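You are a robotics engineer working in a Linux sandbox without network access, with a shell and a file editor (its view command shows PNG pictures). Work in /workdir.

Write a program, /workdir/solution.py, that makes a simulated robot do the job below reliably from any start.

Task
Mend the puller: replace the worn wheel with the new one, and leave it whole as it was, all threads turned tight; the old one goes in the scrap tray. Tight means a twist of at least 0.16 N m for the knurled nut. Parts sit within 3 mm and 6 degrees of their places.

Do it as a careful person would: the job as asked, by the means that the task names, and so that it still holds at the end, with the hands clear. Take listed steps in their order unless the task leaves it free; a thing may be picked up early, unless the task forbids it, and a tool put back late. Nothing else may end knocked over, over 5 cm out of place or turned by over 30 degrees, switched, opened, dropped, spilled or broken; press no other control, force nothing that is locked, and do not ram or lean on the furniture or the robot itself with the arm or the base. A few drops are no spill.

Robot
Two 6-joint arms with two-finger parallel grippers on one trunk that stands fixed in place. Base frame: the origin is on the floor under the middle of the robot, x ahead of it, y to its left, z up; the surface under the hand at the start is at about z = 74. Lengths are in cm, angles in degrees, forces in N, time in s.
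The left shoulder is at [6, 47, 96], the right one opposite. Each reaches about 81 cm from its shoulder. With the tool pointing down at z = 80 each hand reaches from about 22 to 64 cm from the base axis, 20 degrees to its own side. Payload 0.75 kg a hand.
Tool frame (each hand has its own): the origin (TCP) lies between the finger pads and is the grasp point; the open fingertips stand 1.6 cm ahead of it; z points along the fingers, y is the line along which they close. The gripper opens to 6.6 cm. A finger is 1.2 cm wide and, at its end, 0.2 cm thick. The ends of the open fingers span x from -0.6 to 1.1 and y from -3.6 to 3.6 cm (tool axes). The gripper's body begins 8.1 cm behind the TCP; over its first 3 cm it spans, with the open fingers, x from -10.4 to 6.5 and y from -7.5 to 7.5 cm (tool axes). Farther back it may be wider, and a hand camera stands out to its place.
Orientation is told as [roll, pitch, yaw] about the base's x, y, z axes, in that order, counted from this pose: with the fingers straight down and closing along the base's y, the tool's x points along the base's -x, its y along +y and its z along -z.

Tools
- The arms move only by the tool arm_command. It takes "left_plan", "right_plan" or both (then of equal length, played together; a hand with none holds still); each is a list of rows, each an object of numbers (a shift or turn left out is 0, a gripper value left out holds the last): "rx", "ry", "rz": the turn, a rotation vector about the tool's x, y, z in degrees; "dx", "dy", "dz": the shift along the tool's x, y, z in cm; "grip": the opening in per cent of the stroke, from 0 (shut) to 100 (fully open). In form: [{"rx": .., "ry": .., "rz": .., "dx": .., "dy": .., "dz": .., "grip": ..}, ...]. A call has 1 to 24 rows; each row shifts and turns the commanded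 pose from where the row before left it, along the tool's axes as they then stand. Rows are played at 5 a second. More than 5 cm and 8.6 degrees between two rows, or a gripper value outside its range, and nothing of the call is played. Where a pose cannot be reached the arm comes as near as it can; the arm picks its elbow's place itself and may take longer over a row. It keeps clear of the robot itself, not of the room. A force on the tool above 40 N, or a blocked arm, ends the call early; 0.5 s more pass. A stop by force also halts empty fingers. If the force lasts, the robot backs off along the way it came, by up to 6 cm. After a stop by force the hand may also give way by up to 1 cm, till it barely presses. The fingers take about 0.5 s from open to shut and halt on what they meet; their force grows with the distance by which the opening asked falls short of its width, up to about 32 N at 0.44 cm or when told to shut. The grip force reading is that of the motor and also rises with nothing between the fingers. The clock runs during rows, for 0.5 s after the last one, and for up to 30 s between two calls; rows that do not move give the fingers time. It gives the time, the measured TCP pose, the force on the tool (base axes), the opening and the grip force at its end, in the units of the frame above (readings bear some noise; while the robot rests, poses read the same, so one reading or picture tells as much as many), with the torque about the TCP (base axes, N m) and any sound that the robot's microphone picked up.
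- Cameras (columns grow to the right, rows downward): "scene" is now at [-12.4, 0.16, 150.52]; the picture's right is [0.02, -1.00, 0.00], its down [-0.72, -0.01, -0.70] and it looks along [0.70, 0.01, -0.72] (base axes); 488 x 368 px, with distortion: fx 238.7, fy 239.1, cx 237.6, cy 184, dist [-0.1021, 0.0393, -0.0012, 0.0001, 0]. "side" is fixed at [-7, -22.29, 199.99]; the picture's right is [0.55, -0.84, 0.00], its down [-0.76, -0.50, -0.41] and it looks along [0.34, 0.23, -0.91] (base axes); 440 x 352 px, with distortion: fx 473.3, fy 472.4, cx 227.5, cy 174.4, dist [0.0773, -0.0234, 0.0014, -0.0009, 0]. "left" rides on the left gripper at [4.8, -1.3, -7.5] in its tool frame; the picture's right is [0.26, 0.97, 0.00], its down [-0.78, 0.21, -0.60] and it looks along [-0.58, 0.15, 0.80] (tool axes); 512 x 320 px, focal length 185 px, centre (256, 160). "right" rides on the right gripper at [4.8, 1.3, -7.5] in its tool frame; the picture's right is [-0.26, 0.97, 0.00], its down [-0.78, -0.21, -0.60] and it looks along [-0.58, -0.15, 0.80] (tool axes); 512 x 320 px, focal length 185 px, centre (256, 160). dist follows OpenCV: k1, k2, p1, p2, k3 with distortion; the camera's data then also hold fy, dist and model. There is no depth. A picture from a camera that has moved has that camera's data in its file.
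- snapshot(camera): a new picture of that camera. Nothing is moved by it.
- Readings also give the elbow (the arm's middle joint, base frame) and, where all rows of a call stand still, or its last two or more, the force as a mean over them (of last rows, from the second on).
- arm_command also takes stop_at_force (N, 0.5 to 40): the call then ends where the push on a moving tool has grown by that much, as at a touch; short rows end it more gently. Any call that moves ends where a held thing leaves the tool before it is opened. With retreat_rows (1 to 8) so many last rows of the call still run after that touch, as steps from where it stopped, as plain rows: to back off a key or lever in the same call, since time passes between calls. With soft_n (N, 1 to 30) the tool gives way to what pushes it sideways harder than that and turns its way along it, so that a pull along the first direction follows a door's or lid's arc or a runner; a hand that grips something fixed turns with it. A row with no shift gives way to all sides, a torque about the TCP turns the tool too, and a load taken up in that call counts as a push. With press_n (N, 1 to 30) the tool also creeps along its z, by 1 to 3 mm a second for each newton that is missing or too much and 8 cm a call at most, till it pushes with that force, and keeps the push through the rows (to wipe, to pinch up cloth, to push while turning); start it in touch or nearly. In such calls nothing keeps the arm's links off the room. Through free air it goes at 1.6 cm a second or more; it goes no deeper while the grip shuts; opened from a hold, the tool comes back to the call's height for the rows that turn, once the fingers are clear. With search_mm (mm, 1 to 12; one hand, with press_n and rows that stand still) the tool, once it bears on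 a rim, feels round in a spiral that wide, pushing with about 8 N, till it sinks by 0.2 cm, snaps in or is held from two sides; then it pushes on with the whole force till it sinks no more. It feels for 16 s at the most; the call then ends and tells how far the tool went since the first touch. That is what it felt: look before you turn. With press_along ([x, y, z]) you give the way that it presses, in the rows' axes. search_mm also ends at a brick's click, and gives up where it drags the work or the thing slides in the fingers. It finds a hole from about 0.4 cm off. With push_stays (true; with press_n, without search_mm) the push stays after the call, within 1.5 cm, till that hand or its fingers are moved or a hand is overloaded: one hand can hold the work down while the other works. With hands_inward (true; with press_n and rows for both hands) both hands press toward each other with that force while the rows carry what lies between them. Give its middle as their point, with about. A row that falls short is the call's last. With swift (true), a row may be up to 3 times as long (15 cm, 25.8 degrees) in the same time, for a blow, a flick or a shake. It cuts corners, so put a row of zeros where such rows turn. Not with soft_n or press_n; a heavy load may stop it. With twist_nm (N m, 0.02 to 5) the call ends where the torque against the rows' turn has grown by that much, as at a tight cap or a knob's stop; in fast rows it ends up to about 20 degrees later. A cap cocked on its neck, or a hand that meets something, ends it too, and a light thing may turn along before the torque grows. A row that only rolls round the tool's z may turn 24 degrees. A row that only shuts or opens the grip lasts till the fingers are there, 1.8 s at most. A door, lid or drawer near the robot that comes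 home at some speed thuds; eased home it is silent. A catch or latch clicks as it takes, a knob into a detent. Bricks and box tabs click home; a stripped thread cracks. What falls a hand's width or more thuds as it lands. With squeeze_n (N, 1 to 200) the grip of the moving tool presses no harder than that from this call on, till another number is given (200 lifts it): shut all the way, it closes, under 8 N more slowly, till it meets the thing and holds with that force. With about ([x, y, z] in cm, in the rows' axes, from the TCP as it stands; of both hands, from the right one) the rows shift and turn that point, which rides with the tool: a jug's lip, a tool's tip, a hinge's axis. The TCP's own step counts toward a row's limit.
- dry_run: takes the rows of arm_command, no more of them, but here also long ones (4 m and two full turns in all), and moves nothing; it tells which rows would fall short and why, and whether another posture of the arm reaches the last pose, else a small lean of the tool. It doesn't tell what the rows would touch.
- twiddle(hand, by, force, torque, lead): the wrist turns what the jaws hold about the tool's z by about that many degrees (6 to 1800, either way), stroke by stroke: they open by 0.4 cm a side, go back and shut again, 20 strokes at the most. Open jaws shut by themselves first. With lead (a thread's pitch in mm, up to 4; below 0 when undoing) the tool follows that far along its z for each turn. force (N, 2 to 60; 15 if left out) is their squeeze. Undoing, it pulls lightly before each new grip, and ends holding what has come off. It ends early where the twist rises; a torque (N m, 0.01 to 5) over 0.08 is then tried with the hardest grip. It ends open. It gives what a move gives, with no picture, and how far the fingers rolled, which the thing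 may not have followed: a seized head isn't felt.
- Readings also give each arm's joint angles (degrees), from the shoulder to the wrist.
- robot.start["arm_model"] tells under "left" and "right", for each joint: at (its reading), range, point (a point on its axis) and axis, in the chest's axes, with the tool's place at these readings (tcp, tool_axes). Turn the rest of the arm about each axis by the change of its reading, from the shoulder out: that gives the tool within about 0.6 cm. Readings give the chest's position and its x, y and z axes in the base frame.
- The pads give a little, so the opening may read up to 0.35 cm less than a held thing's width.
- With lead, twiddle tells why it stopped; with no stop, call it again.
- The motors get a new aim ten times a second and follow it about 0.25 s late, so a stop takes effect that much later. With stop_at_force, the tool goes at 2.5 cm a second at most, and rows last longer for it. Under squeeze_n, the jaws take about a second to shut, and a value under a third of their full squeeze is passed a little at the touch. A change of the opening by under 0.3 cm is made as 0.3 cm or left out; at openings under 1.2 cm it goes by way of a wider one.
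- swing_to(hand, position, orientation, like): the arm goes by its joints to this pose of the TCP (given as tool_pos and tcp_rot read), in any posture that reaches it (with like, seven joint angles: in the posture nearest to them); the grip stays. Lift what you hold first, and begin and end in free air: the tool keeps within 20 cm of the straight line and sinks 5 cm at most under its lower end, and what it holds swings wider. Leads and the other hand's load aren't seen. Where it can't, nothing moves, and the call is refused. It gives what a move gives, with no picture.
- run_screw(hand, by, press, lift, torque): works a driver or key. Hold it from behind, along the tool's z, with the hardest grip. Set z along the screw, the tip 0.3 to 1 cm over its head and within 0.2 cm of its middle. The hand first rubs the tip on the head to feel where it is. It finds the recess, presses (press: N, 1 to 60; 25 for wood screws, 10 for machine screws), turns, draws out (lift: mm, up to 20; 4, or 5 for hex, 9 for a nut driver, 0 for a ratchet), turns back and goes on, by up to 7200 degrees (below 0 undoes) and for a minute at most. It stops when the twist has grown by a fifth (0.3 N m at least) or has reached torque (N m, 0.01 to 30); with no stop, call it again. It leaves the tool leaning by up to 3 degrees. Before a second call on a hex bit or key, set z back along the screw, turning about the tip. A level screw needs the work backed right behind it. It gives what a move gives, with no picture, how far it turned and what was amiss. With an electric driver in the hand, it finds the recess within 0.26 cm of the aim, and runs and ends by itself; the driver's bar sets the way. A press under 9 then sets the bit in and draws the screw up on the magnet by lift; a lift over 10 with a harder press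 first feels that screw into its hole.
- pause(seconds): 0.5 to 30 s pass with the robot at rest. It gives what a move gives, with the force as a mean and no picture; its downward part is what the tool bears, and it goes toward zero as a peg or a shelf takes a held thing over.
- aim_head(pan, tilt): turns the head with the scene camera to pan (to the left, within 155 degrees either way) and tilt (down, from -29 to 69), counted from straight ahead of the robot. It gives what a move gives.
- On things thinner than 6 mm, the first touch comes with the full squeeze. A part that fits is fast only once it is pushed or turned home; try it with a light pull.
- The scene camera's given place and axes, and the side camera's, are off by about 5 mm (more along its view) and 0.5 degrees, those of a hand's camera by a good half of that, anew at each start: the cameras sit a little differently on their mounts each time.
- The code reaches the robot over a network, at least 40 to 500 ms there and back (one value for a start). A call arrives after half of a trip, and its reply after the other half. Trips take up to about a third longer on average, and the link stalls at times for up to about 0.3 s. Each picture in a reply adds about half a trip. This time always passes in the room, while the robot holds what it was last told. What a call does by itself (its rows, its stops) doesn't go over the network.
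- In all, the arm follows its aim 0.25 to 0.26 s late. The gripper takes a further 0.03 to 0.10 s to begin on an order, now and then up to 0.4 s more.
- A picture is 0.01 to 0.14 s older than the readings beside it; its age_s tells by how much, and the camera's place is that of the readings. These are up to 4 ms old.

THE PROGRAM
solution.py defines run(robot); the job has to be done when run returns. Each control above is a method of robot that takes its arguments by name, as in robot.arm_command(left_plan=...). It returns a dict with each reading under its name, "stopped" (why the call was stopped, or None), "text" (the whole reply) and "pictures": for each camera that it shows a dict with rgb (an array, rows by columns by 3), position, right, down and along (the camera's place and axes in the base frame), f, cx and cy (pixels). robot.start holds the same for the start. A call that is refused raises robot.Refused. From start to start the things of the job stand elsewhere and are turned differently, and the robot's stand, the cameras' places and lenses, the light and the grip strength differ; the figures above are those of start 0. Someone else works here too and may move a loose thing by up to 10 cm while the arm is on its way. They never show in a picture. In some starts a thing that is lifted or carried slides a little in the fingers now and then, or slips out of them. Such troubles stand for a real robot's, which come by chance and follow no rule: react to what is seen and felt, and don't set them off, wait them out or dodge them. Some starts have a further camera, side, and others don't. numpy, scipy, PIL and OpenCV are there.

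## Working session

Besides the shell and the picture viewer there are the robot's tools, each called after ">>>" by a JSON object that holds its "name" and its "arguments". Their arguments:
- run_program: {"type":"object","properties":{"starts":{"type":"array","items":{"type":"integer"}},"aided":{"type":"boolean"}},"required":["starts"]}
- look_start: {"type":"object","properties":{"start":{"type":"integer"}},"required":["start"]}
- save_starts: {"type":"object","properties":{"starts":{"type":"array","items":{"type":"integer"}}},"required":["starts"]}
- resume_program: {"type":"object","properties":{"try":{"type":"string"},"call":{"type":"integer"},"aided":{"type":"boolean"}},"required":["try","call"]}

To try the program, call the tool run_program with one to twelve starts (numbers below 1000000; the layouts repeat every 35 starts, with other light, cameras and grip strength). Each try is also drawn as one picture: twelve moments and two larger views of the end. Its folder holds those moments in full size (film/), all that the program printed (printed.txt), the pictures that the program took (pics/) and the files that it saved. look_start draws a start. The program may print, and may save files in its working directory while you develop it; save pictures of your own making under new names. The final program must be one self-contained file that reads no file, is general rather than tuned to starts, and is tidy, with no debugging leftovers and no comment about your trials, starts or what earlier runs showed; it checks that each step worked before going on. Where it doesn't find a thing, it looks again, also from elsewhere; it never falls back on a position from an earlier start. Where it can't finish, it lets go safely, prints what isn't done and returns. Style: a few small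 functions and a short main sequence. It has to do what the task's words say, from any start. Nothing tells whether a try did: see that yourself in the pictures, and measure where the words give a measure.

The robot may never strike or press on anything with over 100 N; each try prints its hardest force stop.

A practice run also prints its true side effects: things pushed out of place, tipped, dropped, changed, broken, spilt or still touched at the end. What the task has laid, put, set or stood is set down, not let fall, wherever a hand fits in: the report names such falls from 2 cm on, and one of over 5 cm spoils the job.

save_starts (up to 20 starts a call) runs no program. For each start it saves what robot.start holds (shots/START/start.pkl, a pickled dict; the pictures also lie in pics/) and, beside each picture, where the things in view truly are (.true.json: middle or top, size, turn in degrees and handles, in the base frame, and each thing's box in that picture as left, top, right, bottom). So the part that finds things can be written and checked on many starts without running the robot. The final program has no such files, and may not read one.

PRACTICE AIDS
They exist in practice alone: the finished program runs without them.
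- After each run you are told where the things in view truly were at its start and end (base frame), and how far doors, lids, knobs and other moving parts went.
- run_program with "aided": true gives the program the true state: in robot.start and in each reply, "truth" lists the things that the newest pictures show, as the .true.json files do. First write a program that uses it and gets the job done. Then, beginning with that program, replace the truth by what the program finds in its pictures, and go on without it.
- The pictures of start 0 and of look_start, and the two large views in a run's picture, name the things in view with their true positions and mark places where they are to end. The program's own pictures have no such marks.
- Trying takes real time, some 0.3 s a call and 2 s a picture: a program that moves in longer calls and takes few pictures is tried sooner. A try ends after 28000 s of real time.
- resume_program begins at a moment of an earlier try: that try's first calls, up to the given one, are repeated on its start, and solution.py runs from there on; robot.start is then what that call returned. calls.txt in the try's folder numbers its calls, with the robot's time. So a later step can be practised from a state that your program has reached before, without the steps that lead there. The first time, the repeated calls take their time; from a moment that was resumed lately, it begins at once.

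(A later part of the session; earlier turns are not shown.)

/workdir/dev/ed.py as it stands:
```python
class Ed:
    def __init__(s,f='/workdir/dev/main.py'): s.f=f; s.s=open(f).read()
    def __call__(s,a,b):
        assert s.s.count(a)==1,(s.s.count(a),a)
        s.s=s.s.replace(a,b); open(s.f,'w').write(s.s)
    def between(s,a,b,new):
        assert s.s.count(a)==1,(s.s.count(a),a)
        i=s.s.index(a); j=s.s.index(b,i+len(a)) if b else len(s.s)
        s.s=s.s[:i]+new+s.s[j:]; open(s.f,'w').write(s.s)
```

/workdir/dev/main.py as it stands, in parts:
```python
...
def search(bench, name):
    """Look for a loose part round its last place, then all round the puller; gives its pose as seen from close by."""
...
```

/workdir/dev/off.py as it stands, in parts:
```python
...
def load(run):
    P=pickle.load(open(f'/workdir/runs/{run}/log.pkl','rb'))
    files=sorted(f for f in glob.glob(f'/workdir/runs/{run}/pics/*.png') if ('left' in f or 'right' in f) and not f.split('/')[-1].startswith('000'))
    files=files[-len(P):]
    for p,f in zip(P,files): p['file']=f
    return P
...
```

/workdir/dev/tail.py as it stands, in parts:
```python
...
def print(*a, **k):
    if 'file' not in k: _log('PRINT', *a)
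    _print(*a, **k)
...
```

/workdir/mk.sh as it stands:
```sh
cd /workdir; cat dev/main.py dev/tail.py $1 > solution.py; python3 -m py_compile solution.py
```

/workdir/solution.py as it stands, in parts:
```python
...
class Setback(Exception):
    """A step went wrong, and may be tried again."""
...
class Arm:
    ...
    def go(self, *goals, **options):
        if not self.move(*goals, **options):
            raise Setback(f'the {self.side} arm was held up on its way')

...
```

```bash
cd /workdir && cat > dev/t93.py <<'E'
import re,glob,numpy as np,collections
D=collections.defaultdict(list)
for f in sorted(glob.glob('/workdir/runs/*/log.txt')):
    run=f.split('/')[-2]
    if int(run[:3])<45 or int(run[:3]) in (57,58,59,60,62,63): continue
    ctx=''
    for l in open(f):
        m=re.search(r'== (\w+)',l)
        if m: ctx=m[1]
        m=re.search(r'move \[(.*?)\] miss \[(.*?)\] (\S+) F \[(.*?)\] w (\S+)',l)
        if m:
            F=np.array(m[4].split(),float); w=float(m[5]); z=float(m[1].split()[2])
            D[ctx,w>6.4].append((np.linalg.norm(F),F[2],z,run,l.split()[0]))
for k,v in sorted(D.items()):
    a=np.array([x[0] for x in v]); print(k,len(v),np.percentile(a,[50,90,99,99.9,100]).round(1),[(x[3],x[4],round(x[0])) for x in sorted(v,reverse=True)[:4]])
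E
python3 dev/t93.py; grep -n "" runs/063_start163/log.txt | sed -n '/turn_up/,$p' | grep -v "fit_part\|match" | tail -120 | cut -c1-200 | head -70
```

```text
('', True) 255 [5.8 8.4 9.5 9.8 9.9] [('061_start162', '6', 10), ('046_start102', '8', 10), ('046_start172', '8', 10), ('046_start172', '6', 9)]
('lay_down', False) 968 [ 3.4  9.3 18.2 24.9 27.2] [('054_start136', '119', 27), ('056_start150', '94', 25), ('045_start80', '86', 23), ('054_start133', '90', 21)]
('lay_down', True) 554 [ 7.   9.8 11.9 13.5 13.6] [('056_start150', '157', 14), ('056_start150', '152', 13), ('045_start80', '144', 13), ('056_start150', '155', 13)]
('pick_up', False) 322 [ 6.4  8.7 13.2 23.9 28. ] [('045_start79', '261', 28), ('045_start72', '155', 15), ('045_start75', '187', 14), ('045_start74', '156', 13)]
('pick_up', True) 1329 [ 4.4  7.9 10.5 15.1 27.5] [('045_start79', '260', 28), ('045_start79', '259', 16), ('061_start155', '169', 13), ('054_start138', '196', 12)]
('put_on', False) 2342 [ 3.   9.2 12.3 15.1 19.3] [('056_start150', '220', 19), ('051_start110', '256', 18), ('054_start138', '181', 15), ('047_start97', '213', 15)]
('put_on', True) 275 [ 8.9 10.5 11.7 12.1 12.2] [('046_start102', '265', 12), ('045_start74', '221', 12), ('046_start172', '247', 12), ('054_start128', '250', 12)]
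('recover', False) 40 [ 9.  10.9 14.3 15.8 16. ] [('046_start67', '301', 16), ('045_start102', '281', 12), ('046_start242', '256', 11), ('045_start102', '298', 11)]
('recover', True) 79 [ 6.   9.5 14.9 17.  17.3] [('046_start102', '25', 17), ('046_start67', '53', 14), ('052_start118', '287', 12), ('053_start118', '287', 11)]
('search', True) 81 [3.5 7.2 8.7 8.9 8.9] [('045_start77', '236', 9), ('052_start123', '194', 9), ('045_start71', '207', 9), ('045_start75', '234', 8)]
('start_nut', False) 404 [ 9.7 14.2 17.3 19.6 20.8] [('045_start102', '306', 21), ('061_start164', '263', 18), ('046_start242', '264', 18), ('045_start102', '307', 17)]
('start_nut', True) 2 [ 5.2  9.2 10.  10.1 10.1] [('045_start102', '360', 10), ('045_start102', '359', 0)]
('take_off', False) 609 [ 7.  15.6 20.6 23.1 23.5] [('054_start138', '150', 24), ('061_start154', '151', 23), ('047_start97', '136', 22), ('045_start73', '146', 22)]
('take_off', True) 1026 [ 3.7  7.9  9.5 10.5 11.1] [('054_start127', '85', 11), ('045_start102', '95', 10), ('045_start102', '98', 10), ('046_start172', '79', 10)]
('tighten', True) 907 [ 5.5 13.1 16.1 16.8 16.8] [('061_start163', '288', 17), ('047_start277', '284', 17), ('046_start102', '312', 17), ('047_start137', '312', 17)]
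('turn_up', False) 17 [ 7.8 12.  15.4 15.9 16. ] [('045_start79', '289', 16), ('052_start121', '149', 13), ('053_start118', '308', 12), ('053_start118', '305', 9)]
('turn_up', True) 25 [ 5.1 11.5 12.1 12.1 12.1] [('045_start79', '301', 12), ('045_start79', '299', 12), ('053_start118', '327', 12), ('045_start79', '292', 11)]
('unscrew', False) 62 [ 7.1 17.3 18.  18.2 18.2] [('061_start164', '68', 18), ('054_start128', '70', 18), ('047_start102', '79', 18), ('047_start277', '69', 18)]
('unscrew', True) 924 [ 6.  14.  17.4 17.9 18.3] [('047_start102', '53', 18), ('047_start102', '72', 18), ('047_start102', '19', 18), ('045_start102', '15', 18)]
2433:457  956    l move [-6.62 -8.18 12.92] miss [ 0.11  0.09 -0.  ] 0.4 F [ 0.8 -1.3  2.3] w 6.58
2435:458  956 PRINT Setback: the pulley is not where it was.
2436:458  956 == recover  pulley
2437:459  958    grip 100 6.58 0.0
2438:460  960    l move [-6.11 -5.41 17.5 ] miss [-0.01  0.01 -0.58] 0.9 F [ 4.3 -8.6 -1.7] w 6.58
2439:460  960 == search  pulley
2440:461  964    l move [-10.25  32.63  36.  ] miss [-0.71  0.37  0.1 ] 1.8 F [ 2.5 -3.4  2.1] w 6.58
2441:462  967    r move [-11.38 -18.88  22.54] miss [ 0.09 -0.07 -0.1 ] 0.3 F [-2.8 -3.9 -0.4] w 6.60
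2514:463  967    discern pulley -> [ 30.74 -13.45  76.24]
2515:464  971    r move [ -8.46 -13.28  13.32] miss [-0.08  0.11 -0.03] 0.3 F [1.1 0.6 2.3] w 6.60
2565:465  971    discern pulley -> [ 29.59 -15.55  76.2 ]
2566:465  971 == turn_up  pulley [ 29.59 -15.55  76.2 ]
2567:466  977    r move [-8.85 -7.95 12.36] miss [0.05 0.12 0.16] 0.3 F [0.3 0.8 2.1] w 6.60
2569:468  980    r move [ -8.57 -11.29   6.63] miss [ 0.04 -0.31 -0.51] 0.9 F [ 1.6  4.5 -0.7] w 6.60
2571:469  980 PRINT Setback: the pulley is not where it was.
2572:469  980 == recover  pulley
2573:470  981    grip 100 6.6 0.1
2574:471  984    r move [-8.6  -3.46 17.5 ] miss [-0.02  0.18 -0.14] 2.3 F [-4.3 -9.6 -0.2] w 6.60
2575:471  984 == search  pulley
2576:472  987    r move [-12.55 -19.64  22.54] miss [-0.17 -0.21 -0.12] 0.3 F [4.6 4.8 1. ] w 6.60
2649:473  987    discern pulley -> [ 30.78 -13.29  76.2 ]
2650:474  991    r move [ -8.44 -13.16  13.32] miss [0.14 0.12 0.23] 0.4 F [0.9 0.3 2.5] w 6.60
2700:475  991    discern pulley -> [ 29.49 -13.36  76.2 ]
2701:475  991 == turn_up  pulley [ 29.49 -13.36  76.2 ]
2702:476  998    r move [-8.9  -7.94 12.34] miss [ 0.08  0.04 -0.1 ] 0.2 F [-0.3  1.6  1.8] w 6.60
2704:478 1000    r move [ -8.56 -11.13   6.6 ] miss [-0.1  -0.33 -0.57] 0.8 F [2.2 4.3 0.2] w 6.60
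2706:479 1000 PRINT Setback: the pulley is not where it was.
2707:479 1000 == recover  pulley
2708:480 1002    grip 100 6.6 0.1
2709:481 1004    r move [-8.8  -3.28 17.5 ] miss [-0.06  0.34  0.22] 2.3 F [ -4.3 -10.3  -0.7] w 6.60
2710:481 1004 == search  pulley
2711:482 1008    r move [-12.59 -19.63  22.54] miss [ 0.   -0.33 -0.04] 0.4 F [3.3 4.9 1.2] w 6.60
2784:483 1008    discern pulley -> [ 28.86 -12.32  76.2 ]
2785:484 1012    r move [ -8.43 -13.19  13.32] miss [0.07 0.19 0.05] 0.1 F [ 1.1 -0.3  1.1] w 6.60
2838:485 1012    discern pulley -> [ 29.53 -13.35  76.2 ]
2839:485 1012 == turn_up  pulley [ 29.53 -13.35  76.2 ]
2840:486 1018    r move [-10.25 -33.37  36.  ] miss [-0.25 -0.15 -0.12] 0.7 F [ 0.2  1.1 -2.7] w 6.60
2841:487 1022    l move [-8.97 -8.82 12.9 ] miss [ 0.11  0.01 -0.55] 0.9 F [ 0.7 -1.4  1.7] w 6.58
2843:489 1025    l move [ -7.69 -11.39   6.81] miss [-0.1   0.08 -0.07] 0.4 F [-4.1  7.6  2.2] w 6.58
2845:490 1025 PRINT Setback: the pulley is not where it was.
2846:490 1025 == recover  pulley
2847:491 1027    grip 100 6.58 0.0
2848:492 1029    l move [-7.92 -5.23 17.5 ] miss [ 0.23  0.22 -0.71] 0.3 F [ 5.1 -8.2 -1.9] w 6.58
2849:492 1029 == search  pulley
2850:493 1033    l move [-10.25  32.63  36.  ] miss [-0.44  0.34  0.38] 1.7 F [ 3.8 -1.7  2.7] w 6.58
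2851:494 1036    r move [-12.55 -19.61  22.54] miss [ 0.15 -0.   -0.13] 0.8 F [-3. -3. -1.] w 6.60
2924:495 1036    discern pulley -> [ 30.3  -14.07  76.2 ]
2925:496 1040    r move [ -8.75 -13.69  13.32] miss [-0.05  0.02  0.06] 0.4 F [-1.2 -1.   1.6] w 6.60
2975:497 1040    discern pulley -> [ 29.56 -13.21  74.16]
2988:498 1040 PRINT Setback: not upright.
2989:498 1040 == recover  pulley
2990:499 1043    grip 100 6.6 0.1
2991:500 1044    r move [ -8.87 -13.77  17.5 ] miss [ 0.11  0.14 -0.03] 0.3 F [ 1.3  1.4 -2.4] w 6.60
2992:500 1044 == search  pulley
2993:501 1047    r move [-12.59 -18.55  22.54] miss [-0.03 -0.1   0.06] 0.7 F [3.8 4.3 1. ] w 6.60
3066:502 1047    discern pulley -> [ 28.38 -12.72  76.2 ]
3067:503 1052    r move [ -8.97 -13.7   13.32] miss [0.   0.16 0.06] 0.4 F [1.3 1.  1.8] w 6.60
3117:504 1052    discern pulley -> [ 29.47 -12.27  76.21]
3118:504 1052 == turn_up  pulley [ 29.47 -12.27  76.21]
3119:505 1058    r move [ -1.76 -16.43  12.35] miss [-0.07 -0.15  0.04] 0.2 F [1.3 0.2 2.3] w 6.60
3121:507 1061    r move [ -6.07 -14.27   6.62] miss [-0.01  0.12  0.02] 0.2 F [ 1.3 -0.2  1.5] w 6.60
3123:509 1063    r move [ -7.28 -13.48   4.54] miss [ 0.15 -0.07  0.06] 0.1 F [ 1.8 -0.6  5.4] w 6.60
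3124:510 1065    r move [ -8.   -13.01   3.31] miss [ 0.8  -0.25  1.06] 1.4 F [ 3.7 -6.9 22.3] w 6.60
3125:511 1067    r move [ -8.   -13.01   3.31] miss [ 0.78 -0.13  1.02] 1.7 F [ -0.3 -13.6  34.7] w 6.60
3126:512 1068    !! ['stopped in row 2 (right hand): the force on the tool passed its limit at 44 N (the readings are from after the stop); the commanded pose is now the measured one']
3127:512 1068    r move [ -8.   -13.01   3.31] miss [ 0.76 -0.15  1.05] 1.6 F [ 0.6 -2.2  6.4] w 6.60
3128:512 1068 PRINT Setback: the right arm was held up on its way.
3129:512 1068 RESULT FAIL pulley the pulley could not be moved
3130:512 1068    plan wheel -> (6.47,left,0,15,[30.75 15.37 74.  ],[30.75 15.37 76.32])
3131:514 1076    r move [-10.25 -33.37  36.  ] miss [-0.24 -0.15 -0.06] 0.5 F [ 0.6  0.9 -3.4] w 6.60
```

```bash
cd /workdir/dev && python3 - <<'E'
from ed import Ed
e=Ed()
e("""            self.go(goal, step=0.5, allowance=allowance)
            if abs(way""","""            self.go(goal, step=0.5, allowance=allowance)
            if norm(self.force) > 22:
                raise Setback(f'the {self.side} hand bears on something')
            if abs(way""")
E
cd .. && sh mk.sh && wc -l solution.py && cat dev/t91.out; ls dev/t91.pkl
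```

```text
1461 solution.py
607ls: cannot access 'dev/t91.pkl': No such file or directory
```

>>> {"name": "run_program", "arguments": {"starts": [166,167,168,169,170,171,173,174,175,176,177,178]}}

```text
start 166: the program ran to its end; ended at 580 s after 350 calls; force stops 0; side effects: none; picture: runs/064_start166/film.png
truly, at the start (base frame, cm): wheel middle [48.1, 6.8, 75.1], turned -104.0 degrees; wheel middle [38.5, 0.5, 83.1], turned -90.0 degrees; toothed pulley middle [38.5, 0.5, 85.2], turned -90.0 degrees; knurled nut middle [38.5, 0.5, 87.3], turned -90.0 degrees; worn wheel middle [38.5, 0.5, 78.5], turned -90.0 degrees; scrap tray top [39.5, -14.7, 74.4], turned -90.0 degrees; binding thread cone middle [28.5, -29.2, 82.4], turned -40.0 degrees; binding thread cone middle [41.0, -29.2, 82.4], turned 10.0 degrees; scrap tray middle [39.5, -14.7, 75.5], turned -90.0 degrees; binding thread cone middle [53.5, -29.2, 82.4], turned -90.0 degrees; square post middle [50.0, -39.7, 86.6], turned -90.0 degrees; puller leaflet middle [63.6, 0.8, 87.3], turned -91.0 degrees; square post middle [56.0, -39.7, 86.6], turned -90.0 degrees; post holder middle [53.0, -39.7, 75.6], turned 0.0 degrees
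truly, at the end (base frame, cm): wheel middle [38.5, 0.5, 78.5], turned -70.0 degrees; spacer sleeve middle [38.5, 0.5, 80.8], turned -87.0 degrees; wheel middle [38.5, 0.6, 83.1], turned -79.0 degrees; toothed pulley middle [38.5, 0.5, 85.2], turned -66.0 degrees; knurled nut middle [38.5, 0.5, 87.3], turned 136.0 degrees; worn wheel middle [40.1, -14.8, 75.5], turned -111.0 degrees; scrap tray top [39.5, -14.7, 74.4], turned -90.0 degrees; binding thread cone middle [28.5, -29.2, 82.4], turned -40.0 degrees; binding thread cone middle [41.0, -29.2, 82.4], turned 10.0 degrees; square post middle [50.0, -39.7, 86.6], turned -90.0 degrees; square post middle [56.0, -39.7, 86.6], turned -90.0 degrees; binding thread cone middle [53.5, -29.2, 82.4], turned -90.0 degrees; scrap tray middle [39.5, -14.7, 75.5], turned -90.0 degrees; thread guide bar middle [27.0, -58.2, 75.8], turned -90.0 degrees; bar rest middle [27.0, -58.2, 74.7], turned -90.0 degrees; post holder middle [53.0, -39.7, 75.6], turned 0.0 degrees
truly, parts that move: door lever turns from 0 (shut) to 40 (open) degrees: -0 at the start, -0 to -0 on the way, -0 at the end
Setback: the nut did not catch the thread.
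The puller is mended and the worn wheel lies in the scrap tray.

start 167: the program ran to its end; ended at 616 s after 325 calls; force stops 0; side effects: none; picture: runs/064_start167/film.png
truly, at the start (base frame, cm): wheel middle [43.8, 5.1, 75.1], turned 149.0 degrees; wheel middle [48.5, -9.5, 83.1], turned -90.0 degrees; toothed pulley middle [48.5, -9.5, 85.2], turned -90.0 degrees; knurled nut middle [48.5, -9.5, 87.3], turned -90.0 degrees; worn wheel middle [48.5, -9.5, 78.5], turned -90.0 degrees; scrap tray top [49.5, -24.7, 74.4], turned -90.0 degrees; binding thread cone middle [38.5, -39.2, 82.4], turned -40.0 degrees; binding thread cone middle [51.0, -39.2, 82.4], turned 10.0 degrees; scrap tray middle [49.5, -24.7, 75.5], turned -90.0 degrees; square post middle [60.0, -49.7, 86.6], turned -90.0 degrees; binding thread cone middle [63.5, -39.2, 82.4], turned -90.0 degrees
truly, at the end (base frame, cm): wheel middle [48.5, -9.5, 78.5], turned -179.0 degrees; spacer sleeve middle [48.5, -9.5, 80.8], turned -82.0 degrees; wheel middle [48.5, -9.5, 83.1], turned -100.0 degrees; toothed pulley middle [48.5, -9.5, 85.2], turned -84.0 degrees; knurled nut middle [48.5, -9.5, 87.4], turned 142.0 degrees; worn wheel middle [50.2, -24.4, 75.5], turned -117.0 degrees; scrap tray top [49.5, -24.7, 74.4], turned -90.0 degrees; binding thread cone middle [38.5, -39.2, 82.4], turned -40.0 degrees; binding thread cone middle [51.0, -39.2, 82.4], turned 10.0 degrees; scrap tray middle [49.5, -24.7, 75.5], turned -90.0 degrees; square post middle [60.0, -49.7, 86.6], turned -90.0 degrees
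The puller is mended and the worn wheel lies in the scrap tray.

start 168: the program ran to its end; ended at 545 s after 318 calls; force stops 0; side effects: none; picture: runs/064_start168/film.png
truly, at the start (base frame, cm): wheel middle [34.4, 16.7, 75.1], turned -165.0 degrees; wheel middle [38.5, 5.5, 83.1], turned -90.0 degrees; toothed pulley middle [38.5, 5.5, 85.2], turned -90.0 degrees; knurled nut middle [38.5, 5.5, 87.3], turned -90.0 degrees; worn wheel middle [38.5, 5.5, 78.5], turned -90.0 degrees; scrap tray top [39.5, -9.7, 74.4], turned -90.0 degrees; binding thread cone middle [28.5, -24.2, 82.4], turned -40.0 degrees; binding thread cone middle [41.0, -24.2, 82.4], turned 10.0 degrees; scrap tray middle [39.5, -9.7, 75.5], turned -90.0 degrees; binding thread cone middle [53.5, -24.2, 82.4], turned -90.0 degrees; puller leaflet middle [58.4, 5.3, 87.3], turned -90.0 degrees; square post middle [50.0, -34.7, 86.6], turned -90.0 degrees; square post middle [56.0, -34.7, 86.6], turned -90.0 degrees; post holder middle [53.0, -34.7, 75.6], turned 0.0 degrees
truly, at the end (base frame, cm): wheel middle [38.5, 5.5, 78.5], turned -156.0 degrees; spacer sleeve middle [38.5, 5.5, 80.8], turned -88.0 degrees; wheel middle [38.5, 5.5, 83.1], turned -90.0 degrees; toothed pulley middle [38.5, 5.5, 85.2], turned -88.0 degrees; knurled nut middle [38.5, 5.5, 87.3], turned -148.0 degrees; worn wheel middle [39.3, -8.9, 75.5], turned -16.0 degrees; scrap tray top [39.3, -9.2, 74.4], turned -89.0 degrees; binding thread cone middle [28.5, -24.2, 82.4], turned -40.0 degrees; binding thread cone middle [41.0, -24.2, 82.4], turned 10.0 degrees; square post middle [50.0, -34.7, 86.6], turned -90.0 degrees; square post middle [56.0, -34.7, 86.6], turned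 -90.0 degrees; binding thread cone middle [53.5, -24.2, 82.4], turned -90.0 degrees; thread guide bar middle [27.0, -53.2, 75.8], turned -90.0 degrees; bar rest middle [27.0, -53.2, 74.7], turned -90.0 degrees; thread stand foot middle [40.0, -53.2, 79.7], turned -90.0 degrees; post holder middle [53.0, -34.7, 75.6], turned 0.0 degrees
The puller is mended and the worn wheel lies in the scrap tray.

start 169: the program ran to its end; ended at 656 s after 346 calls; force stops 0; side effects: none; picture: runs/064_start169/film.png
truly, at the start (base frame, cm): wheel middle [31.8, 12.9, 75.1], turned -32.0 degrees; wheel middle [38.5, 0.5, 83.1], turned -90.0 degrees; toothed pulley middle [38.5, 0.5, 85.2], turned -90.0 degrees; knurled nut middle [38.5, 0.5, 87.3], turned -90.0 degrees; worn wheel middle [38.5, 0.5, 78.5], turned -90.0 degrees; scrap tray top [39.5, -14.7, 74.4], turned -90.0 degrees; binding thread cone middle [28.5, -29.2, 82.4], turned -40.0 degrees; binding thread cone middle [41.0, -29.2, 82.4], turned 10.0 degrees; scrap tray middle [39.5, -14.7, 75.5], turned -90.0 degrees; binding thread cone middle [53.5, -29.2, 82.4], turned -90.0 degrees; square post middle [50.0, -39.7, 86.6], turned -90.0 degrees; puller leaflet middle [61.1, -0.9, 87.3], turned -83.0 degrees; square post middle [56.0, -39.7, 86.6], turned -90.0 degrees; post holder middle [53.0, -39.7, 75.6], turned 0.0 degrees
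truly, at the end (base frame, cm): wheel middle [38.5, 0.5, 78.5], turned 18.0 degrees; spacer sleeve middle [38.5, 0.5, 80.8], turned -90.0 degrees; wheel middle [38.5, 0.5, 83.1], turned -102.0 degrees; toothed pulley middle [38.5, 0.5, 85.2], turned -82.0 degrees; knurled nut middle [38.5, 0.5, 87.3], turned 135.0 degrees; worn wheel middle [40.5, -14.7, 75.5], turned -179.0 degrees; scrap tray top [39.6, -14.6, 74.4], turned -90.0 degrees; binding thread cone middle [28.5, -29.2, 82.4], turned -40.0 degrees; binding thread cone middle [41.0, -29.2, 82.4], turned 10.0 degrees; square post middle [50.0, -39.7, 86.6], turned -90.0 degrees; square post middle [56.0, -39.7, 86.6], turned -90.0 degrees; binding thread cone middle [53.5, -29.2, 82.4], turned -90.0 degrees; scrap tray middle [39.6, -14.6, 75.5], turned -90.0 degrees; thread guide bar middle [27.0, -58.2, 75.8], turned -90.0 degrees; post holder middle [53.0, -39.7, 75.6], turned 0.0 degrees; bar rest middle [27.0, -58.2, 74.7], turned -90.0 degrees
truly, parts that move: door lever turns from 0 (shut) to 40 (open) degrees: -0 at the start, -0 to -0 on the way, -0 at the end
Setback: the new wheel is not where it was.
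The puller is mended and the worn wheel lies in the scrap tray.

start 170: the program ran to its end; ended at 541 s after 338 calls; force stops 0; side effects: none; picture: runs/064_start170/film.png
truly, at the start (base frame, cm): wheel middle [33.8, 9.7, 75.1], turned -141.0 degrees; wheel middle [38.5, -4.5, 83.1], turned -90.0 degrees; toothed pulley middle [38.5, -4.5, 85.2], turned -90.0 degrees; knurled nut middle [38.5, -4.5, 87.3], turned -90.0 degrees; worn wheel middle [38.5, -4.5, 78.5], turned -90.0 degrees; scrap tray top [39.5, -19.7, 74.4], turned -90.0 degrees; binding thread cone middle [28.5, -34.2, 82.4], turned -40.0 degrees; binding thread cone middle [41.0, -34.2, 82.4], turned 10.0 degrees; scrap tray middle [39.5, -19.7, 75.5], turned -90.0 degrees; binding thread cone middle [53.5, -34.2, 82.4], turned -90.0 degrees; square post middle [50.0, -44.7, 86.6], turned -90.0 degrees
truly, at the end (base frame, cm): wheel middle [38.5, -4.5, 78.5], turned -123.0 degrees; spacer sleeve middle [38.5, -4.5, 80.8], turned -90.0 degrees; wheel middle [38.5, -4.5, 83.1], turned -23.0 degrees; toothed pulley middle [38.5, -4.5, 85.2], turned -92.0 degrees; knurled nut middle [38.5, -4.5, 87.4], turned 168.0 degrees; worn wheel middle [40.0, -19.6, 75.5], turned -119.0 degrees; scrap tray top [39.6, -19.6, 74.4], turned -90.0 degrees; binding thread cone middle [28.5, -34.2, 82.4], turned -40.0 degrees; binding thread cone middle [41.0, -34.2, 82.4], turned 10.0 degrees; square post middle [50.0, -44.7, 86.6], turned -90.0 degrees; binding thread cone middle [53.5, -34.2, 82.4], turned -90.0 degrees; square post middle [56.0, -44.7, 86.6], turned -90.0 degrees; scrap tray middle [39.6, -19.6, 75.5], turned -90.0 degrees; post holder middle [53.0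, -44.7, 75.6], turned 0.0 degrees
truly, parts that move: door lever turns from 0 (shut) to 40 (open) degrees: -0 at the start, -0 to -0 on the way, -0 at the end
Setback: the new wheel is not where it was.
The puller is mended and the worn wheel lies in the scrap tray.

start 171: the program ran to its end; ended at 669 s after 334 calls; force stops 0; side effects: none; picture: runs/064_start171/film.png
truly, at the start (base frame, cm): wheel middle [43.7, 7.5, 75.1], turned 110.0 degrees; wheel middle [38.5, -4.5, 83.1], turned -90.0 degrees; toothed pulley middle [38.5, -4.5, 85.2], turned -90.0 degrees; knurled nut middle [38.5, -4.5, 87.3], turned -90.0 degrees; worn wheel middle [38.5, -4.5, 78.5], turned -90.0 degrees; scrap tray top [39.5, -19.7, 74.4], turned -90.0 degrees; binding thread cone middle [28.5, -34.2, 82.4], turned -40.0 degrees; binding thread cone middle [41.0, -34.2, 82.4], turned 10.0 degrees; puller leaflet middle [60.7, -4.1, 87.3], turned -90.0 degrees; scrap tray middle [39.5, -19.7, 75.5], turned -90.0 degrees; binding thread cone middle [53.5, -34.2, 82.4], turned -90.0 degrees; square post middle [50.0, -44.7, 86.6], turned -90.0 degrees
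truly, at the end (base frame, cm): wheel middle [38.5, -4.5, 78.5], turned 41.0 degrees; spacer sleeve middle [38.5, -4.5, 80.8], turned -91.0 degrees; wheel middle [38.5, -4.5, 83.1], turned -93.0 degrees; toothed pulley middle [38.5, -4.5, 85.2], turned -92.0 degrees; knurled nut middle [38.5, -4.5, 87.3], turned 159.0 degrees; worn wheel middle [39.7, -19.3, 75.5], turned -118.0 degrees; scrap tray top [39.7, -19.6, 74.4], turned -90.0 degrees; binding thread cone middle [28.5, -34.2, 82.4], turned -40.0 degrees; binding thread cone middle [41.0, -34.2, 82.4], turned 10.0 degrees; square post middle [50.0, -44.7, 86.6], turned -90.0 degrees; binding thread cone middle [53.5, -34.2, 82.4], turned -90.0 degrees; square post middle [56.0, -44.7, 86.6], turned -90.0 degrees; scrap tray middle [39.7, -19.6, 75.5], turned -90.0 degrees; door lever middle [71.4, 36.2, 102.1], turned to -0.0 degrees (shut 0.0, open 40.0); post holder middle [53.0, -44.7, 75.6], turned 0.0 degrees
truly, parts that move: door lever turns from 0 (shut) to 40 (open) degrees: -0 at the start, -0 to -0 on the way, -0 at the end
The puller is mended and the worn wheel lies in the scrap tray.

start 173: the program ran to its end; ended at 584 s after 344 calls; force stops 0; side effects: none; picture: runs/064_start173/film.png
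truly, at the start (base frame, cm): wheel middle [32.0, 11.7, 75.1], turned 151.0 degrees; wheel middle [43.5, 5.5, 83.1], turned -90.0 degrees; toothed pulley middle [43.5, 5.5, 85.2], turned -90.0 degrees; knurled nut middle [43.5, 5.5, 87.3], turned -90.0 degrees; worn wheel middle [43.5, 5.5, 78.5], turned -90.0 degrees; scrap tray top [44.5, -9.7, 74.4], turned -90.0 degrees; binding thread cone middle [33.5, -24.2, 82.4], turned -40.0 degrees; binding thread cone middle [46.0, -24.2, 82.4], turned 10.0 degrees; scrap tray middle [44.5, -9.7, 75.5], turned -90.0 degrees; puller leaflet middle [66.6, 6.4, 87.3], turned -88.0 degrees; binding thread cone middle [58.5, -24.2, 82.4], turned -90.0 degrees
truly, at the end (base frame, cm): wheel middle [43.5, 5.5, 78.5], turned 155.0 degrees; spacer sleeve middle [43.5, 5.5, 80.8], turned 173.0 degrees; wheel middle [43.5, 5.5, 83.1], turned -104.0 degrees; toothed pulley middle [43.5, 5.5, 85.2], turned -108.0 degrees; knurled nut middle [43.5, 5.5, 87.4], turned 97.0 degrees; worn wheel middle [44.4, -9.7, 75.5], turned -147.0 degrees; scrap tray top [44.5, -9.7, 74.4], turned -90.0 degrees; binding thread cone middle [33.5, -24.2, 82.4], turned -40.0 degrees; binding thread cone middle [46.0, -24.2, 82.4], turned 10.0 degrees; square post middle [55.0, -34.7, 86.6], turned -90.0 degrees; thread guide bar middle [32.0, -53.2, 75.8], turned -90.0 degrees; bar rest middle [32.0, -53.2, 74.7], turned -90.0 degrees; square post middle [61.0, -34.7, 86.6], turned -90.0 degrees; binding thread cone middle [58.5, -24.2, 82.4], turned -90.0 degrees; thread stand foot middle [45.0, -53.2, 79.7], turned -90.0 degrees
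Setback: the nut slipped out of the fingers.
The puller is mended and the worn wheel lies in the scrap tray.

start 174: the program ran to its end; ended at 524 s after 328 calls; force stops 0; side effects: none; picture: runs/064_start174/film.png
truly, at the start (base frame, cm): wheel middle [34.6, 18.1, 75.1], turned -81.0 degrees; wheel middle [43.5, 5.5, 83.1], turned -90.0 degrees; toothed pulley middle [43.5, 5.5, 85.2], turned -90.0 degrees; knurled nut middle [43.5, 5.5, 87.3], turned -90.0 degrees; worn wheel middle [43.5, 5.5, 78.5], turned -90.0 degrees; scrap tray top [44.5, -9.7, 74.4], turned -90.0 degrees; binding thread cone middle [33.5, -24.2, 82.4], turned -40.0 degrees; binding thread cone middle [46.0, -24.2, 82.4], turned 10.0 degrees; scrap tray middle [44.5, -9.7, 75.5], turned -90.0 degrees; binding thread cone middle [58.5, -24.2, 82.4], turned -90.0 degrees; square post middle [55.0, -34.7, 86.6], turned -90.0 degrees
truly, at the end (base frame, cm): wheel middle [43.5, 5.5, 78.5], turned -68.0 degrees; spacer sleeve middle [43.5, 5.5, 80.8], turned -83.0 degrees; wheel middle [43.5, 5.5, 83.1], turned -90.0 degrees; toothed pulley middle [43.5, 5.5, 85.2], turned -77.0 degrees; knurled nut middle [43.5, 5.5, 87.4], turned 148.0 degrees; worn wheel middle [45.0, -9.6, 75.5], turned -147.0 degrees; scrap tray top [44.6, -9.6, 74.4], turned -90.0 degrees; binding thread cone middle [33.5, -24.2, 82.4], turned -40.0 degrees; binding thread cone middle [46.0, -24.2, 82.4], turned 10.0 degrees; square post middle [55.0, -34.7, 86.6], turned -90.0 degrees; thread guide bar middle [32.0, -53.2, 75.8], turned -90.0 degrees; bar rest middle [32.0, -53.2, 74.7], turned -90.0 degrees; square post middle [61.0, -34.7, 86.6], turned -90.0 degrees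; binding thread cone middle [58.5, -24.2, 82.4], turned -90.0 degrees; thread stand foot middle [45.0, -53.2, 79.7], turned -90.0 degrees
The puller is mended and the worn wheel lies in the scrap tray.

start 175: the program ran to its end; ended at 561 s after 332 calls; force stops 0; side effects: none; picture: runs/064_start175/film.png
truly, at the start (base frame, cm): wheel middle [35.4, 16.2, 75.1], turned 81.0 degrees; wheel middle [38.5, 0.5, 83.1], turned -90.0 degrees; toothed pulley middle [38.5, 0.5, 85.2], turned -90.0 degrees; knurled nut middle [38.5, 0.5, 87.3], turned -90.0 degrees; worn wheel middle [38.5, 0.5, 78.5], turned -90.0 degrees; scrap tray top [39.5, -14.7, 74.4], turned -90.0 degrees; binding thread cone middle [41.0, -29.2, 82.4], turned 10.0 degrees; binding thread cone middle [28.5, -29.2, 82.4], turned -40.0 degrees; binding thread cone middle [53.5, -29.2, 82.4], turned -90.0 degrees; scrap tray middle [39.5, -14.7, 75.5], turned -90.0 degrees; square post middle [50.0, -39.7, 86.6], turned -90.0 degrees; square post middle [56.0, -39.7, 86.6], turned -90.0 degrees; post holder middle [53.0, -39.7, 75.6], turned 0.0 degrees; puller leaflet middle [64.8, 1.5, 87.3], turned -92.0 degrees; door lever middle [71.4, 41.1, 102.1], turned to -0.0 degrees (shut 0.0, open 40.0); cone holder middle [52.0, -49.2, 75.7], turned -90.0 degrees
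truly, at the end (base frame, cm): wheel middle [38.5, 0.5, 78.5], turned 102.0 degrees; spacer sleeve middle [38.5, 0.5, 80.8], turned -85.0 degrees; wheel middle [38.5, 0.5, 83.1], turned -84.0 degrees; toothed pulley middle [38.5, 0.5, 85.2], turned -74.0 degrees; knurled nut middle [38.5, 0.5, 87.4], turned 164.0 degrees; worn wheel middle [39.8, -15.0, 75.5], turned -114.0 degrees; scrap tray top [39.5, -14.7, 74.4], turned -90.0 degrees; binding thread cone middle [28.5, -29.2, 82.4], turned -40.0 degrees; binding thread cone middle [41.0, -29.2, 82.4], turned 10.0 degrees; square post middle [50.0, -39.7, 86.6], turned -90.0 degrees; square post middle [56.0, -39.7, 86.6], turned -90.0 degrees; binding thread cone middle [53.5, -29.2, 82.4], turned -90.0 degrees; thread guide bar middle [27.0, -58.2, 75.8], turned -90.0 degrees; scrap tray middle [39.5, -14.7, 75.5], turned -90.0 degrees; bar rest middle [27.0, -58.2, 74.7], turned -90.0 degrees; post holder middle [53.0, -39.7, 75.6], turned 0.0 degrees
truly, parts that move: door lever turns from 0 (shut) to 40 (open) degrees: -0 at the start, -0 to -0 on the way, -0 at the end
The puller is mended and the worn wheel lies in the scrap tray.

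start 176: the program ran to its end; ended at 591 s after 332 calls; force stops 0; side effects: none; picture: runs/064_start176/film.png
truly, at the start (base frame, cm): wheel middle [39.4, 18.4, 75.1], turned -142.0 degrees; wheel middle [43.5, 5.5, 83.1], turned -90.0 degrees; toothed pulley middle [43.5, 5.5, 85.2], turned -90.0 degrees; knurled nut middle [43.5, 5.5, 87.3], turned -90.0 degrees; worn wheel middle [43.5, 5.5, 78.5], turned -90.0 degrees; scrap tray top [44.5, -9.7, 74.4], turned -90.0 degrees; binding thread cone middle [33.5, -24.2, 82.4], turned -40.0 degrees; binding thread cone middle [46.0, -24.2, 82.4], turned 10.0 degrees; scrap tray middle [44.5, -9.7, 75.5], turned -90.0 degrees; binding thread cone middle [58.5, -24.2, 82.4], turned -90.0 degrees; square post middle [55.0, -34.7, 86.6], turned -90.0 degrees; square post middle [61.0, -34.7, 86.6], turned -90.0 degrees; puller leaflet middle [71.9, 3.6, 87.3], turned -89.0 degrees
truly, at the end (base frame, cm): wheel middle [43.4, 5.5, 78.5], turned -58.0 degrees; spacer sleeve middle [43.5, 5.5, 80.8], turned -82.0 degrees; wheel middle [43.5, 5.5, 83.1], turned -90.0 degrees; toothed pulley middle [43.5, 5.5, 85.2], turned -90.0 degrees; knurled nut middle [43.5, 5.5, 87.3], turned 142.0 degrees; worn wheel middle [44.7, -9.8, 75.5], turned -147.0 degrees; scrap tray top [44.6, -9.6, 74.4], turned -90.0 degrees; binding thread cone middle [33.5, -24.2, 82.4], turned -40.0 degrees; binding thread cone middle [46.0, -24.2, 82.4], turned 10.0 degrees; square post middle [55.0, -34.7, 86.6], turned -90.0 degrees; thread guide bar middle [32.0, -53.2, 75.8], turned -90.0 degrees; bar rest middle [32.0, -53.2, 74.7], turned -90.0 degrees; square post middle [61.0, -34.7, 86.6], turned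 -90.0 degrees; binding thread cone middle [58.5, -24.2, 82.4], turned -90.0 degrees; thread stand foot middle [45.0, -53.2, 79.7], turned -90.0 degrees
truly, parts that move: door lever turns from 0 (shut) to 40 (open) degrees: -0 at the start, -0 to -0 on the way, -0 at the end
The puller is mended and the worn wheel lies in the scrap tray.

start 177: the program ran to its end; ended at 587 s after 329 calls; force stops 0; side effects: none; picture: runs/064_start177/film.png
truly, at the start (base frame, cm): wheel middle [30.4, 16.0, 75.1], turned -19.0 degrees; wheel middle [38.5, 0.5, 83.1], turned -90.0 degrees; toothed pulley middle [38.5, 0.5, 85.2], turned -90.0 degrees; knurled nut middle [38.5, 0.5, 87.3], turned -90.0 degrees; worn wheel middle [38.5, 0.5, 78.5], turned -90.0 degrees; scrap tray top [39.5, -14.7, 74.4], turned -90.0 degrees; binding thread cone middle [28.5, -29.2, 82.4], turned -40.0 degrees; binding thread cone middle [41.0, -29.2, 82.4], turned 10.0 degrees; scrap tray middle [39.5, -14.7, 75.5], turned -90.0 degrees; binding thread cone middle [53.5, -29.2, 82.4], turned -90.0 degrees; puller leaflet middle [61.0, -0.1, 87.3], turned -98.0 degrees; square post middle [50.0, -39.7, 86.6], turned -90.0 degrees; square post middle [56.0, -39.7, 86.6], turned -90.0 degrees; post holder middle [53.0, -39.7, 75.6], turned 0.0 degrees
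truly, at the end (base frame, cm): wheel middle [38.5, 0.5, 78.5], turned -1.0 degrees; spacer sleeve middle [38.5, 0.5, 80.8], turned -98.0 degrees; wheel middle [38.5, 0.5, 83.1], turned -79.0 degrees; toothed pulley middle [38.5, 0.5, 85.2], turned -111.0 degrees; knurled nut middle [38.5, 0.5, 87.4], turned 140.0 degrees; worn wheel middle [40.1, -14.6, 75.5], turned -114.0 degrees; scrap tray top [39.6, -14.6, 74.4], turned -90.0 degrees; binding thread cone middle [28.5, -29.2, 82.4], turned -40.0 degrees; binding thread cone middle [41.0, -29.2, 82.4], turned 10.0 degrees; square post middle [50.0, -39.7, 86.6], turned -90.0 degrees; square post middle [56.0, -39.7, 86.6], turned -90.0 degrees; binding thread cone middle [53.5, -29.2, 82.4], turned -90.0 degrees; scrap tray middle [39.6, -14.6, 75.5], turned -90.0 degrees; thread guide bar middle [27.0, -58.2, 75.8], turned -90.0 degrees; bar rest middle [27.0, -58.2, 74.7], turned -90.0 degrees; post holder middle [53.0, -39.7, 75.6], turned 0.0 degrees
truly, parts that move: door lever turns from 0 (shut) to 40 (open) degrees: -0 at the start, -0 to -0 on the way, -0 at the end
The puller is mended and the worn wheel lies in the scrap tray.

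start 178: the program ran to its end; ended at 620 s after 357 calls; force stops 0; side effects: none; picture: runs/064_start178/film.png
truly, at the start (base frame, cm): wheel middle [37.0, 18.6, 75.1], turned 126.0 degrees; wheel middle [38.5, 0.5, 83.1], turned -90.0 degrees; toothed pulley middle [38.5, 0.5, 85.2], turned -90.0 degrees; knurled nut middle [38.5, 0.5, 87.3], turned -90.0 degrees; worn wheel middle [38.5, 0.5, 78.5], turned -90.0 degrees; scrap tray top [39.5, -14.7, 74.4], turned -90.0 degrees; binding thread cone middle [28.5, -29.2, 82.4], turned -40.0 degrees; binding thread cone middle [41.0, -29.2, 82.4], turned 10.0 degrees; scrap tray middle [39.5, -14.7, 75.5], turned -90.0 degrees; binding thread cone middle [53.5, -29.2, 82.4], turned -90.0 degrees; square post middle [50.0, -39.7, 86.6], turned -90.0 degrees; puller leaflet middle [61.3, 1.2, 87.3], turned -85.0 degrees; square post middle [56.0, -39.7, 86.6], turned -90.0 degrees; door lever middle [71.4, 41.1, 102.1], turned to -0.0 degrees (shut 0.0, open 40.0); post holder middle [53.0, -39.7, 75.6], turned 0.0 degrees
truly, at the end (base frame, cm): wheel middle [38.5, 0.5, 78.5], turned 143.0 degrees; spacer sleeve middle [38.5, 0.5, 80.8], turned -74.0 degrees; wheel middle [38.5, 0.5, 83.1], turned -43.0 degrees; toothed pulley middle [38.5, 0.5, 85.2], turned -86.0 degrees; knurled nut middle [38.5, 0.5, 87.4], turned 75.0 degrees; worn wheel middle [40.0, -14.3, 75.5], turned -129.0 degrees; scrap tray top [39.6, -14.6, 74.4], turned -90.0 degrees; binding thread cone middle [28.5, -29.2, 82.4], turned -40.0 degrees; binding thread cone middle [41.0, -29.2, 82.4], turned 10.0 degrees; square post middle [50.0, -39.7, 86.6], turned -90.0 degrees; square post middle [56.0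, -39.7, 86.6], turned -90.0 degrees; binding thread cone middle [53.5, -29.2, 82.4], turned -90.0 degrees; scrap tray middle [39.6, -14.6, 75.5], turned -90.0 degrees; thread guide bar middle [27.0, -58.2, 75.8], turned -90.0 degrees; bar rest middle [27.0, -58.2, 74.7], turned -90.0 degrees; post holder middle [53.0, -39.7, 75.6], turned 0.0 degrees
truly, parts that move: door lever turns from 0 (shut) to 40 (open) degrees: -0 at the start, -0 to -0 on the way, -0 at the end
Setback: the nut slipped out of the fingers.
The puller is mended and the worn wheel lies in the scrap tray.
```

View /workdir/runs/064_start178/film.png

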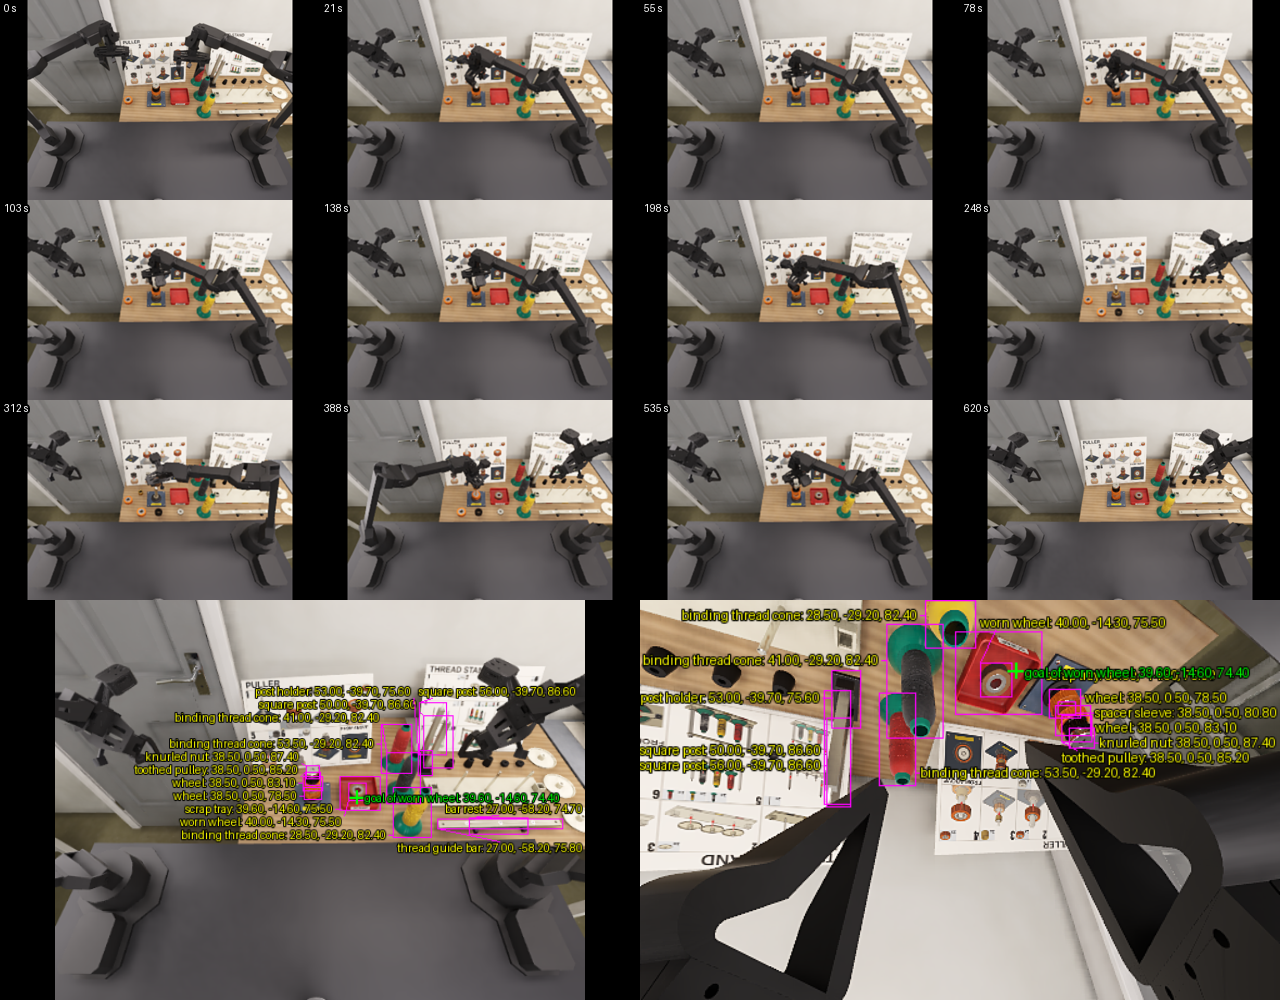

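```bash
cd /workdir && cp dev/main.py dev/main_v52.py; cat runs/064_start173/printed.txt; for s in 166 173 178; do echo == $s; grep -n "PRINT\|== \|!!" runs/064_start$s/log.txt | cut -c1-170 | grep -A7 -B1 Setback; done; ls dev/t91.pkl
```

```text
Setback: the nut slipped out of the fingers.
The puller is mended and the worn wheel lies in the scrap tray.
== 166
374:262  412 == start_nut left  [38.62  0.25 88.62]
391:272  430 PRINT Setback: the nut did not catch the thread.
392:272  430 == recover  nut
401:277  439 == start_nut left  [38.62  0.25 88.62]
419:288  457 == tighten left  0
459:335  558    !! ['stopped in row 12 (left hand): the torque grew by the amount asked; the commanded pose is now the measured one']
475:347  574 PRINT The puller is mended and the worn wheel lies in the scrap tray.
== 173
73: 72  150    !! ['heard: thud', 'stopped in row 5 (left hand): the held thing left the tool; the commanded pose is now the measured one']
74: 72  150 PRINT Setback: the nut slipped out of the fingers.
75: 72  150 == recover  nut
93: 80  161 == search  nut
254: 84  168 == take_off left  pulley 10 -15
265: 94  184 == lay_down left  [32.17  1.87 74.  ] [32.08  2.02 76.4 ]
278:101  193 == take_off left  wheel 20 0
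290:112  209 == lay_down left  [33.67 -7.13 74.  ] [33.52 -6.82 76.42]
303:119  219 == take_off left  sleeve 10 -15
== 178
37: 32   59    !! ['stopped in row 16 (right hand): the held thing left the tool; the commanded pose is now the measured one']
38: 32   59 PRINT Setback: the nut slipped out of the fingers.
39: 32   59 == recover  nut
48: 37   69 == unscrew right  0
99: 93  180 == lay_down right  [ 28.86 -15.26  74.  ] [ 28.86 -15.26  76.32]
114:100  190 == take_off right  pulley 10 0
125:110  206 == lay_down right  [28.86 -1.76 74.  ] [28.79 -1.92 76.4 ]
138:117  216 == take_off right  wheel 20 0
151:129  234 == lay_down right  [28.86  8.74 74.  ] [28.74  8.42 76.42]
dev/t91.pkl
```

```bash
cd /workdir/dev && python3 - <<'E'
import pickle,collections,numpy as np
R=pickle.load(open('t91.pkl','rb'))
C=collections.Counter()
for r in R:
    k='none' if r['pose'] is None else ('true' if r['true']<4 else 'false')
    C[r['kind'],r['name'],k]+=1
for k in sorted(C): print(k,C[k])
for r in R:
    if r['pose'] is not None and r['true']>=4: print(r['run'],r['n'],r['name'],r['kind'],r['m'].round(1),round(r['pose'][2,2],2),round(r['true'],1))
E
```

```text
('neg', 'nut', 'false') 3
('neg', 'nut', 'none') 33
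('neg', 'pulley', 'false') 4
('neg', 'pulley', 'none') 32
('neg', 'sleeve', 'false') 6
('neg', 'sleeve', 'none') 30
('search', 'new wheel', 'true') 4
('search', 'nut', 'false') 11
('search', 'nut', 'none') 24
('search', 'nut', 'true') 63
('search', 'pulley', 'false') 11
('search', 'pulley', 'none') 83
('search', 'pulley', 'true') 93
('search', 'sleeve', 'false') 3
('search', 'sleeve', 'none') 69
('search', 'sleeve', 'true') 42
('search', 'wheel', 'false') 17
('search', 'wheel', 'none') 46
('search', 'wheel', 'true') 31
036_start54 232 sleeve search [42.3 -7.9 75.3] 1.0 99
039_start54 170 pulley search [ 19.5 -10.1  76.2] 0.0 10.9
039_start54 242 sleeve search [ 35.8 -10.5  75.5] 1.0 99
039_start54 461 pulley search [39.   2.  77.1] 0.0 15.2
039_start54 525 pulley search [49.8 17.5 75.1] 1.0 99
039_start54 527 pulley search [49.8 17.6 75.1] 1.0 99
039_start54 536 nut search [28.7 11.7 75.8] -0.0 99
039_start54 538 nut search [28.5 12.1 75.8] 0.0 99
039_start54 553 nut search [29.2 16.6 75.3] 1.0 99
039_start54 555 nut search [29.2 16.5 75.3] 1.0 99
039_start54 572 nut search [26.6 -4.3 74.7] -1.0 99
039_start54 575 nut search [26.7 -4.6 74.7] -1.0 99
039_start54 586 wheel search [22.3 -9.5 75.1] 1.0 99
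039_start54 589 wheel search [22.3 -9.  75.1] 1.0 99
039_start54 599 wheel search [22.3 -9.5 75.1] 1.0 99
039_start54 602 wheel search [22.3 -9.1 75.1] 1.0 99
039_start54 612 wheel search [22.3 -9.5 75.1] 1.0 99
039_start54 614 wheel search [22.5 -9.5 75.1] 1.0 99
039_start54 624 wheel search [22.3 -9.6 75.1] 1.0 99
039_start54 626 wheel search [22.5 -9.2 75.1] 1.0 99
039_start54 647 wheel search [19.7 -1.2 76.7] -0.0 99
039_start54 677 wheel search [19.8 -1.6 76.8] -0.0 99
039_start54 694 wheel search [19.7 -1.2 76.8] -0.0 99
039_start54 713 wheel search [19.9 -1.2 76.8] -0.0 99
045_start102 7 sleeve neg [37.3  0.5 76.4] -0.0 99
045_start70 7 pulley neg [35.2 -1.8 77. ] -0.0 99
045_start74 7 sleeve neg [ 38.9 -11.8  76.4] 0.0 99
045_start76 7 sleeve neg [44.6  9.6 76.4] 0.0 99
052_start118 7 pulley neg [43.4  3.4 77. ] -0.0 99
052_start118 7 nut neg [45.1 16.5 75.8] 1.0 99
052_start123 7 sleeve neg [33.6 -6.5 76.4] -0.0 99
052_start124 7 nut neg [39.8 -2.2 76.1] 1.0 99
052_start125 7 sleeve neg [39.1 16.7 76.4] -0.0 99
052_start126 7 nut neg [57.  21.4 75.3] 1.0 99
052_start145 7 pulley neg [41.8  8.5 77. ] 0.0 99
057_start150 289 pulley search [32.7 31.4 75.9] 1.0 99
057_start150 303 pulley search [33.8 30.4 77.1] 0.0 99
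057_start150 358 pulley search [32.9 30.2 75.9] 1.0 99
057_start150 373 pulley search [33.8 30.3 77.1] 0.0 99
058_start150 276 pulley search [33.3 31.5 77. ] -0.0 99
058_start150 280 pulley search [32.2 31.1 77. ] 0.0 99
058_start150 282 pulley search [31.5 29.3 77.1] 0.0 99
060_start150 223 nut search [39.7 30.  76.6] 0.01 99
060_start150 229 nut search [33.4 23.7 76.6] -0.01 99
060_start150 245 nut search [47.6 25.7 76.2] 0.99 99
060_start150 253 nut search [46.3 24.5 75.3] 1.0 99
060_start150 300 wheel search [35.  22.2 76.8] -0.0 15.5
060_start150 302 wheel search [35.9 25.  77.5] -0.0 17.8
060_start150 346 sleeve search [30.1 25.3 76.3] -0.0 14.8
060_start150 430 wheel search [40.  11.9 76.8] -0.0 4.1
060_start150 452 wheel search [37.7 12.3 76.8] 0.0 5.7
060_start150 456 wheel search [37.3 10.4 76.8] 0.0 4.9
061_start158 7 sleeve neg [34.4 -6.3 76.4] -0.0 99
061_start162 7 pulley neg [38.3  2.3 77. ] 0.0 99
062_start163 233 nut search [ 53.7 -20.   75.8] -0.0 31.0
```

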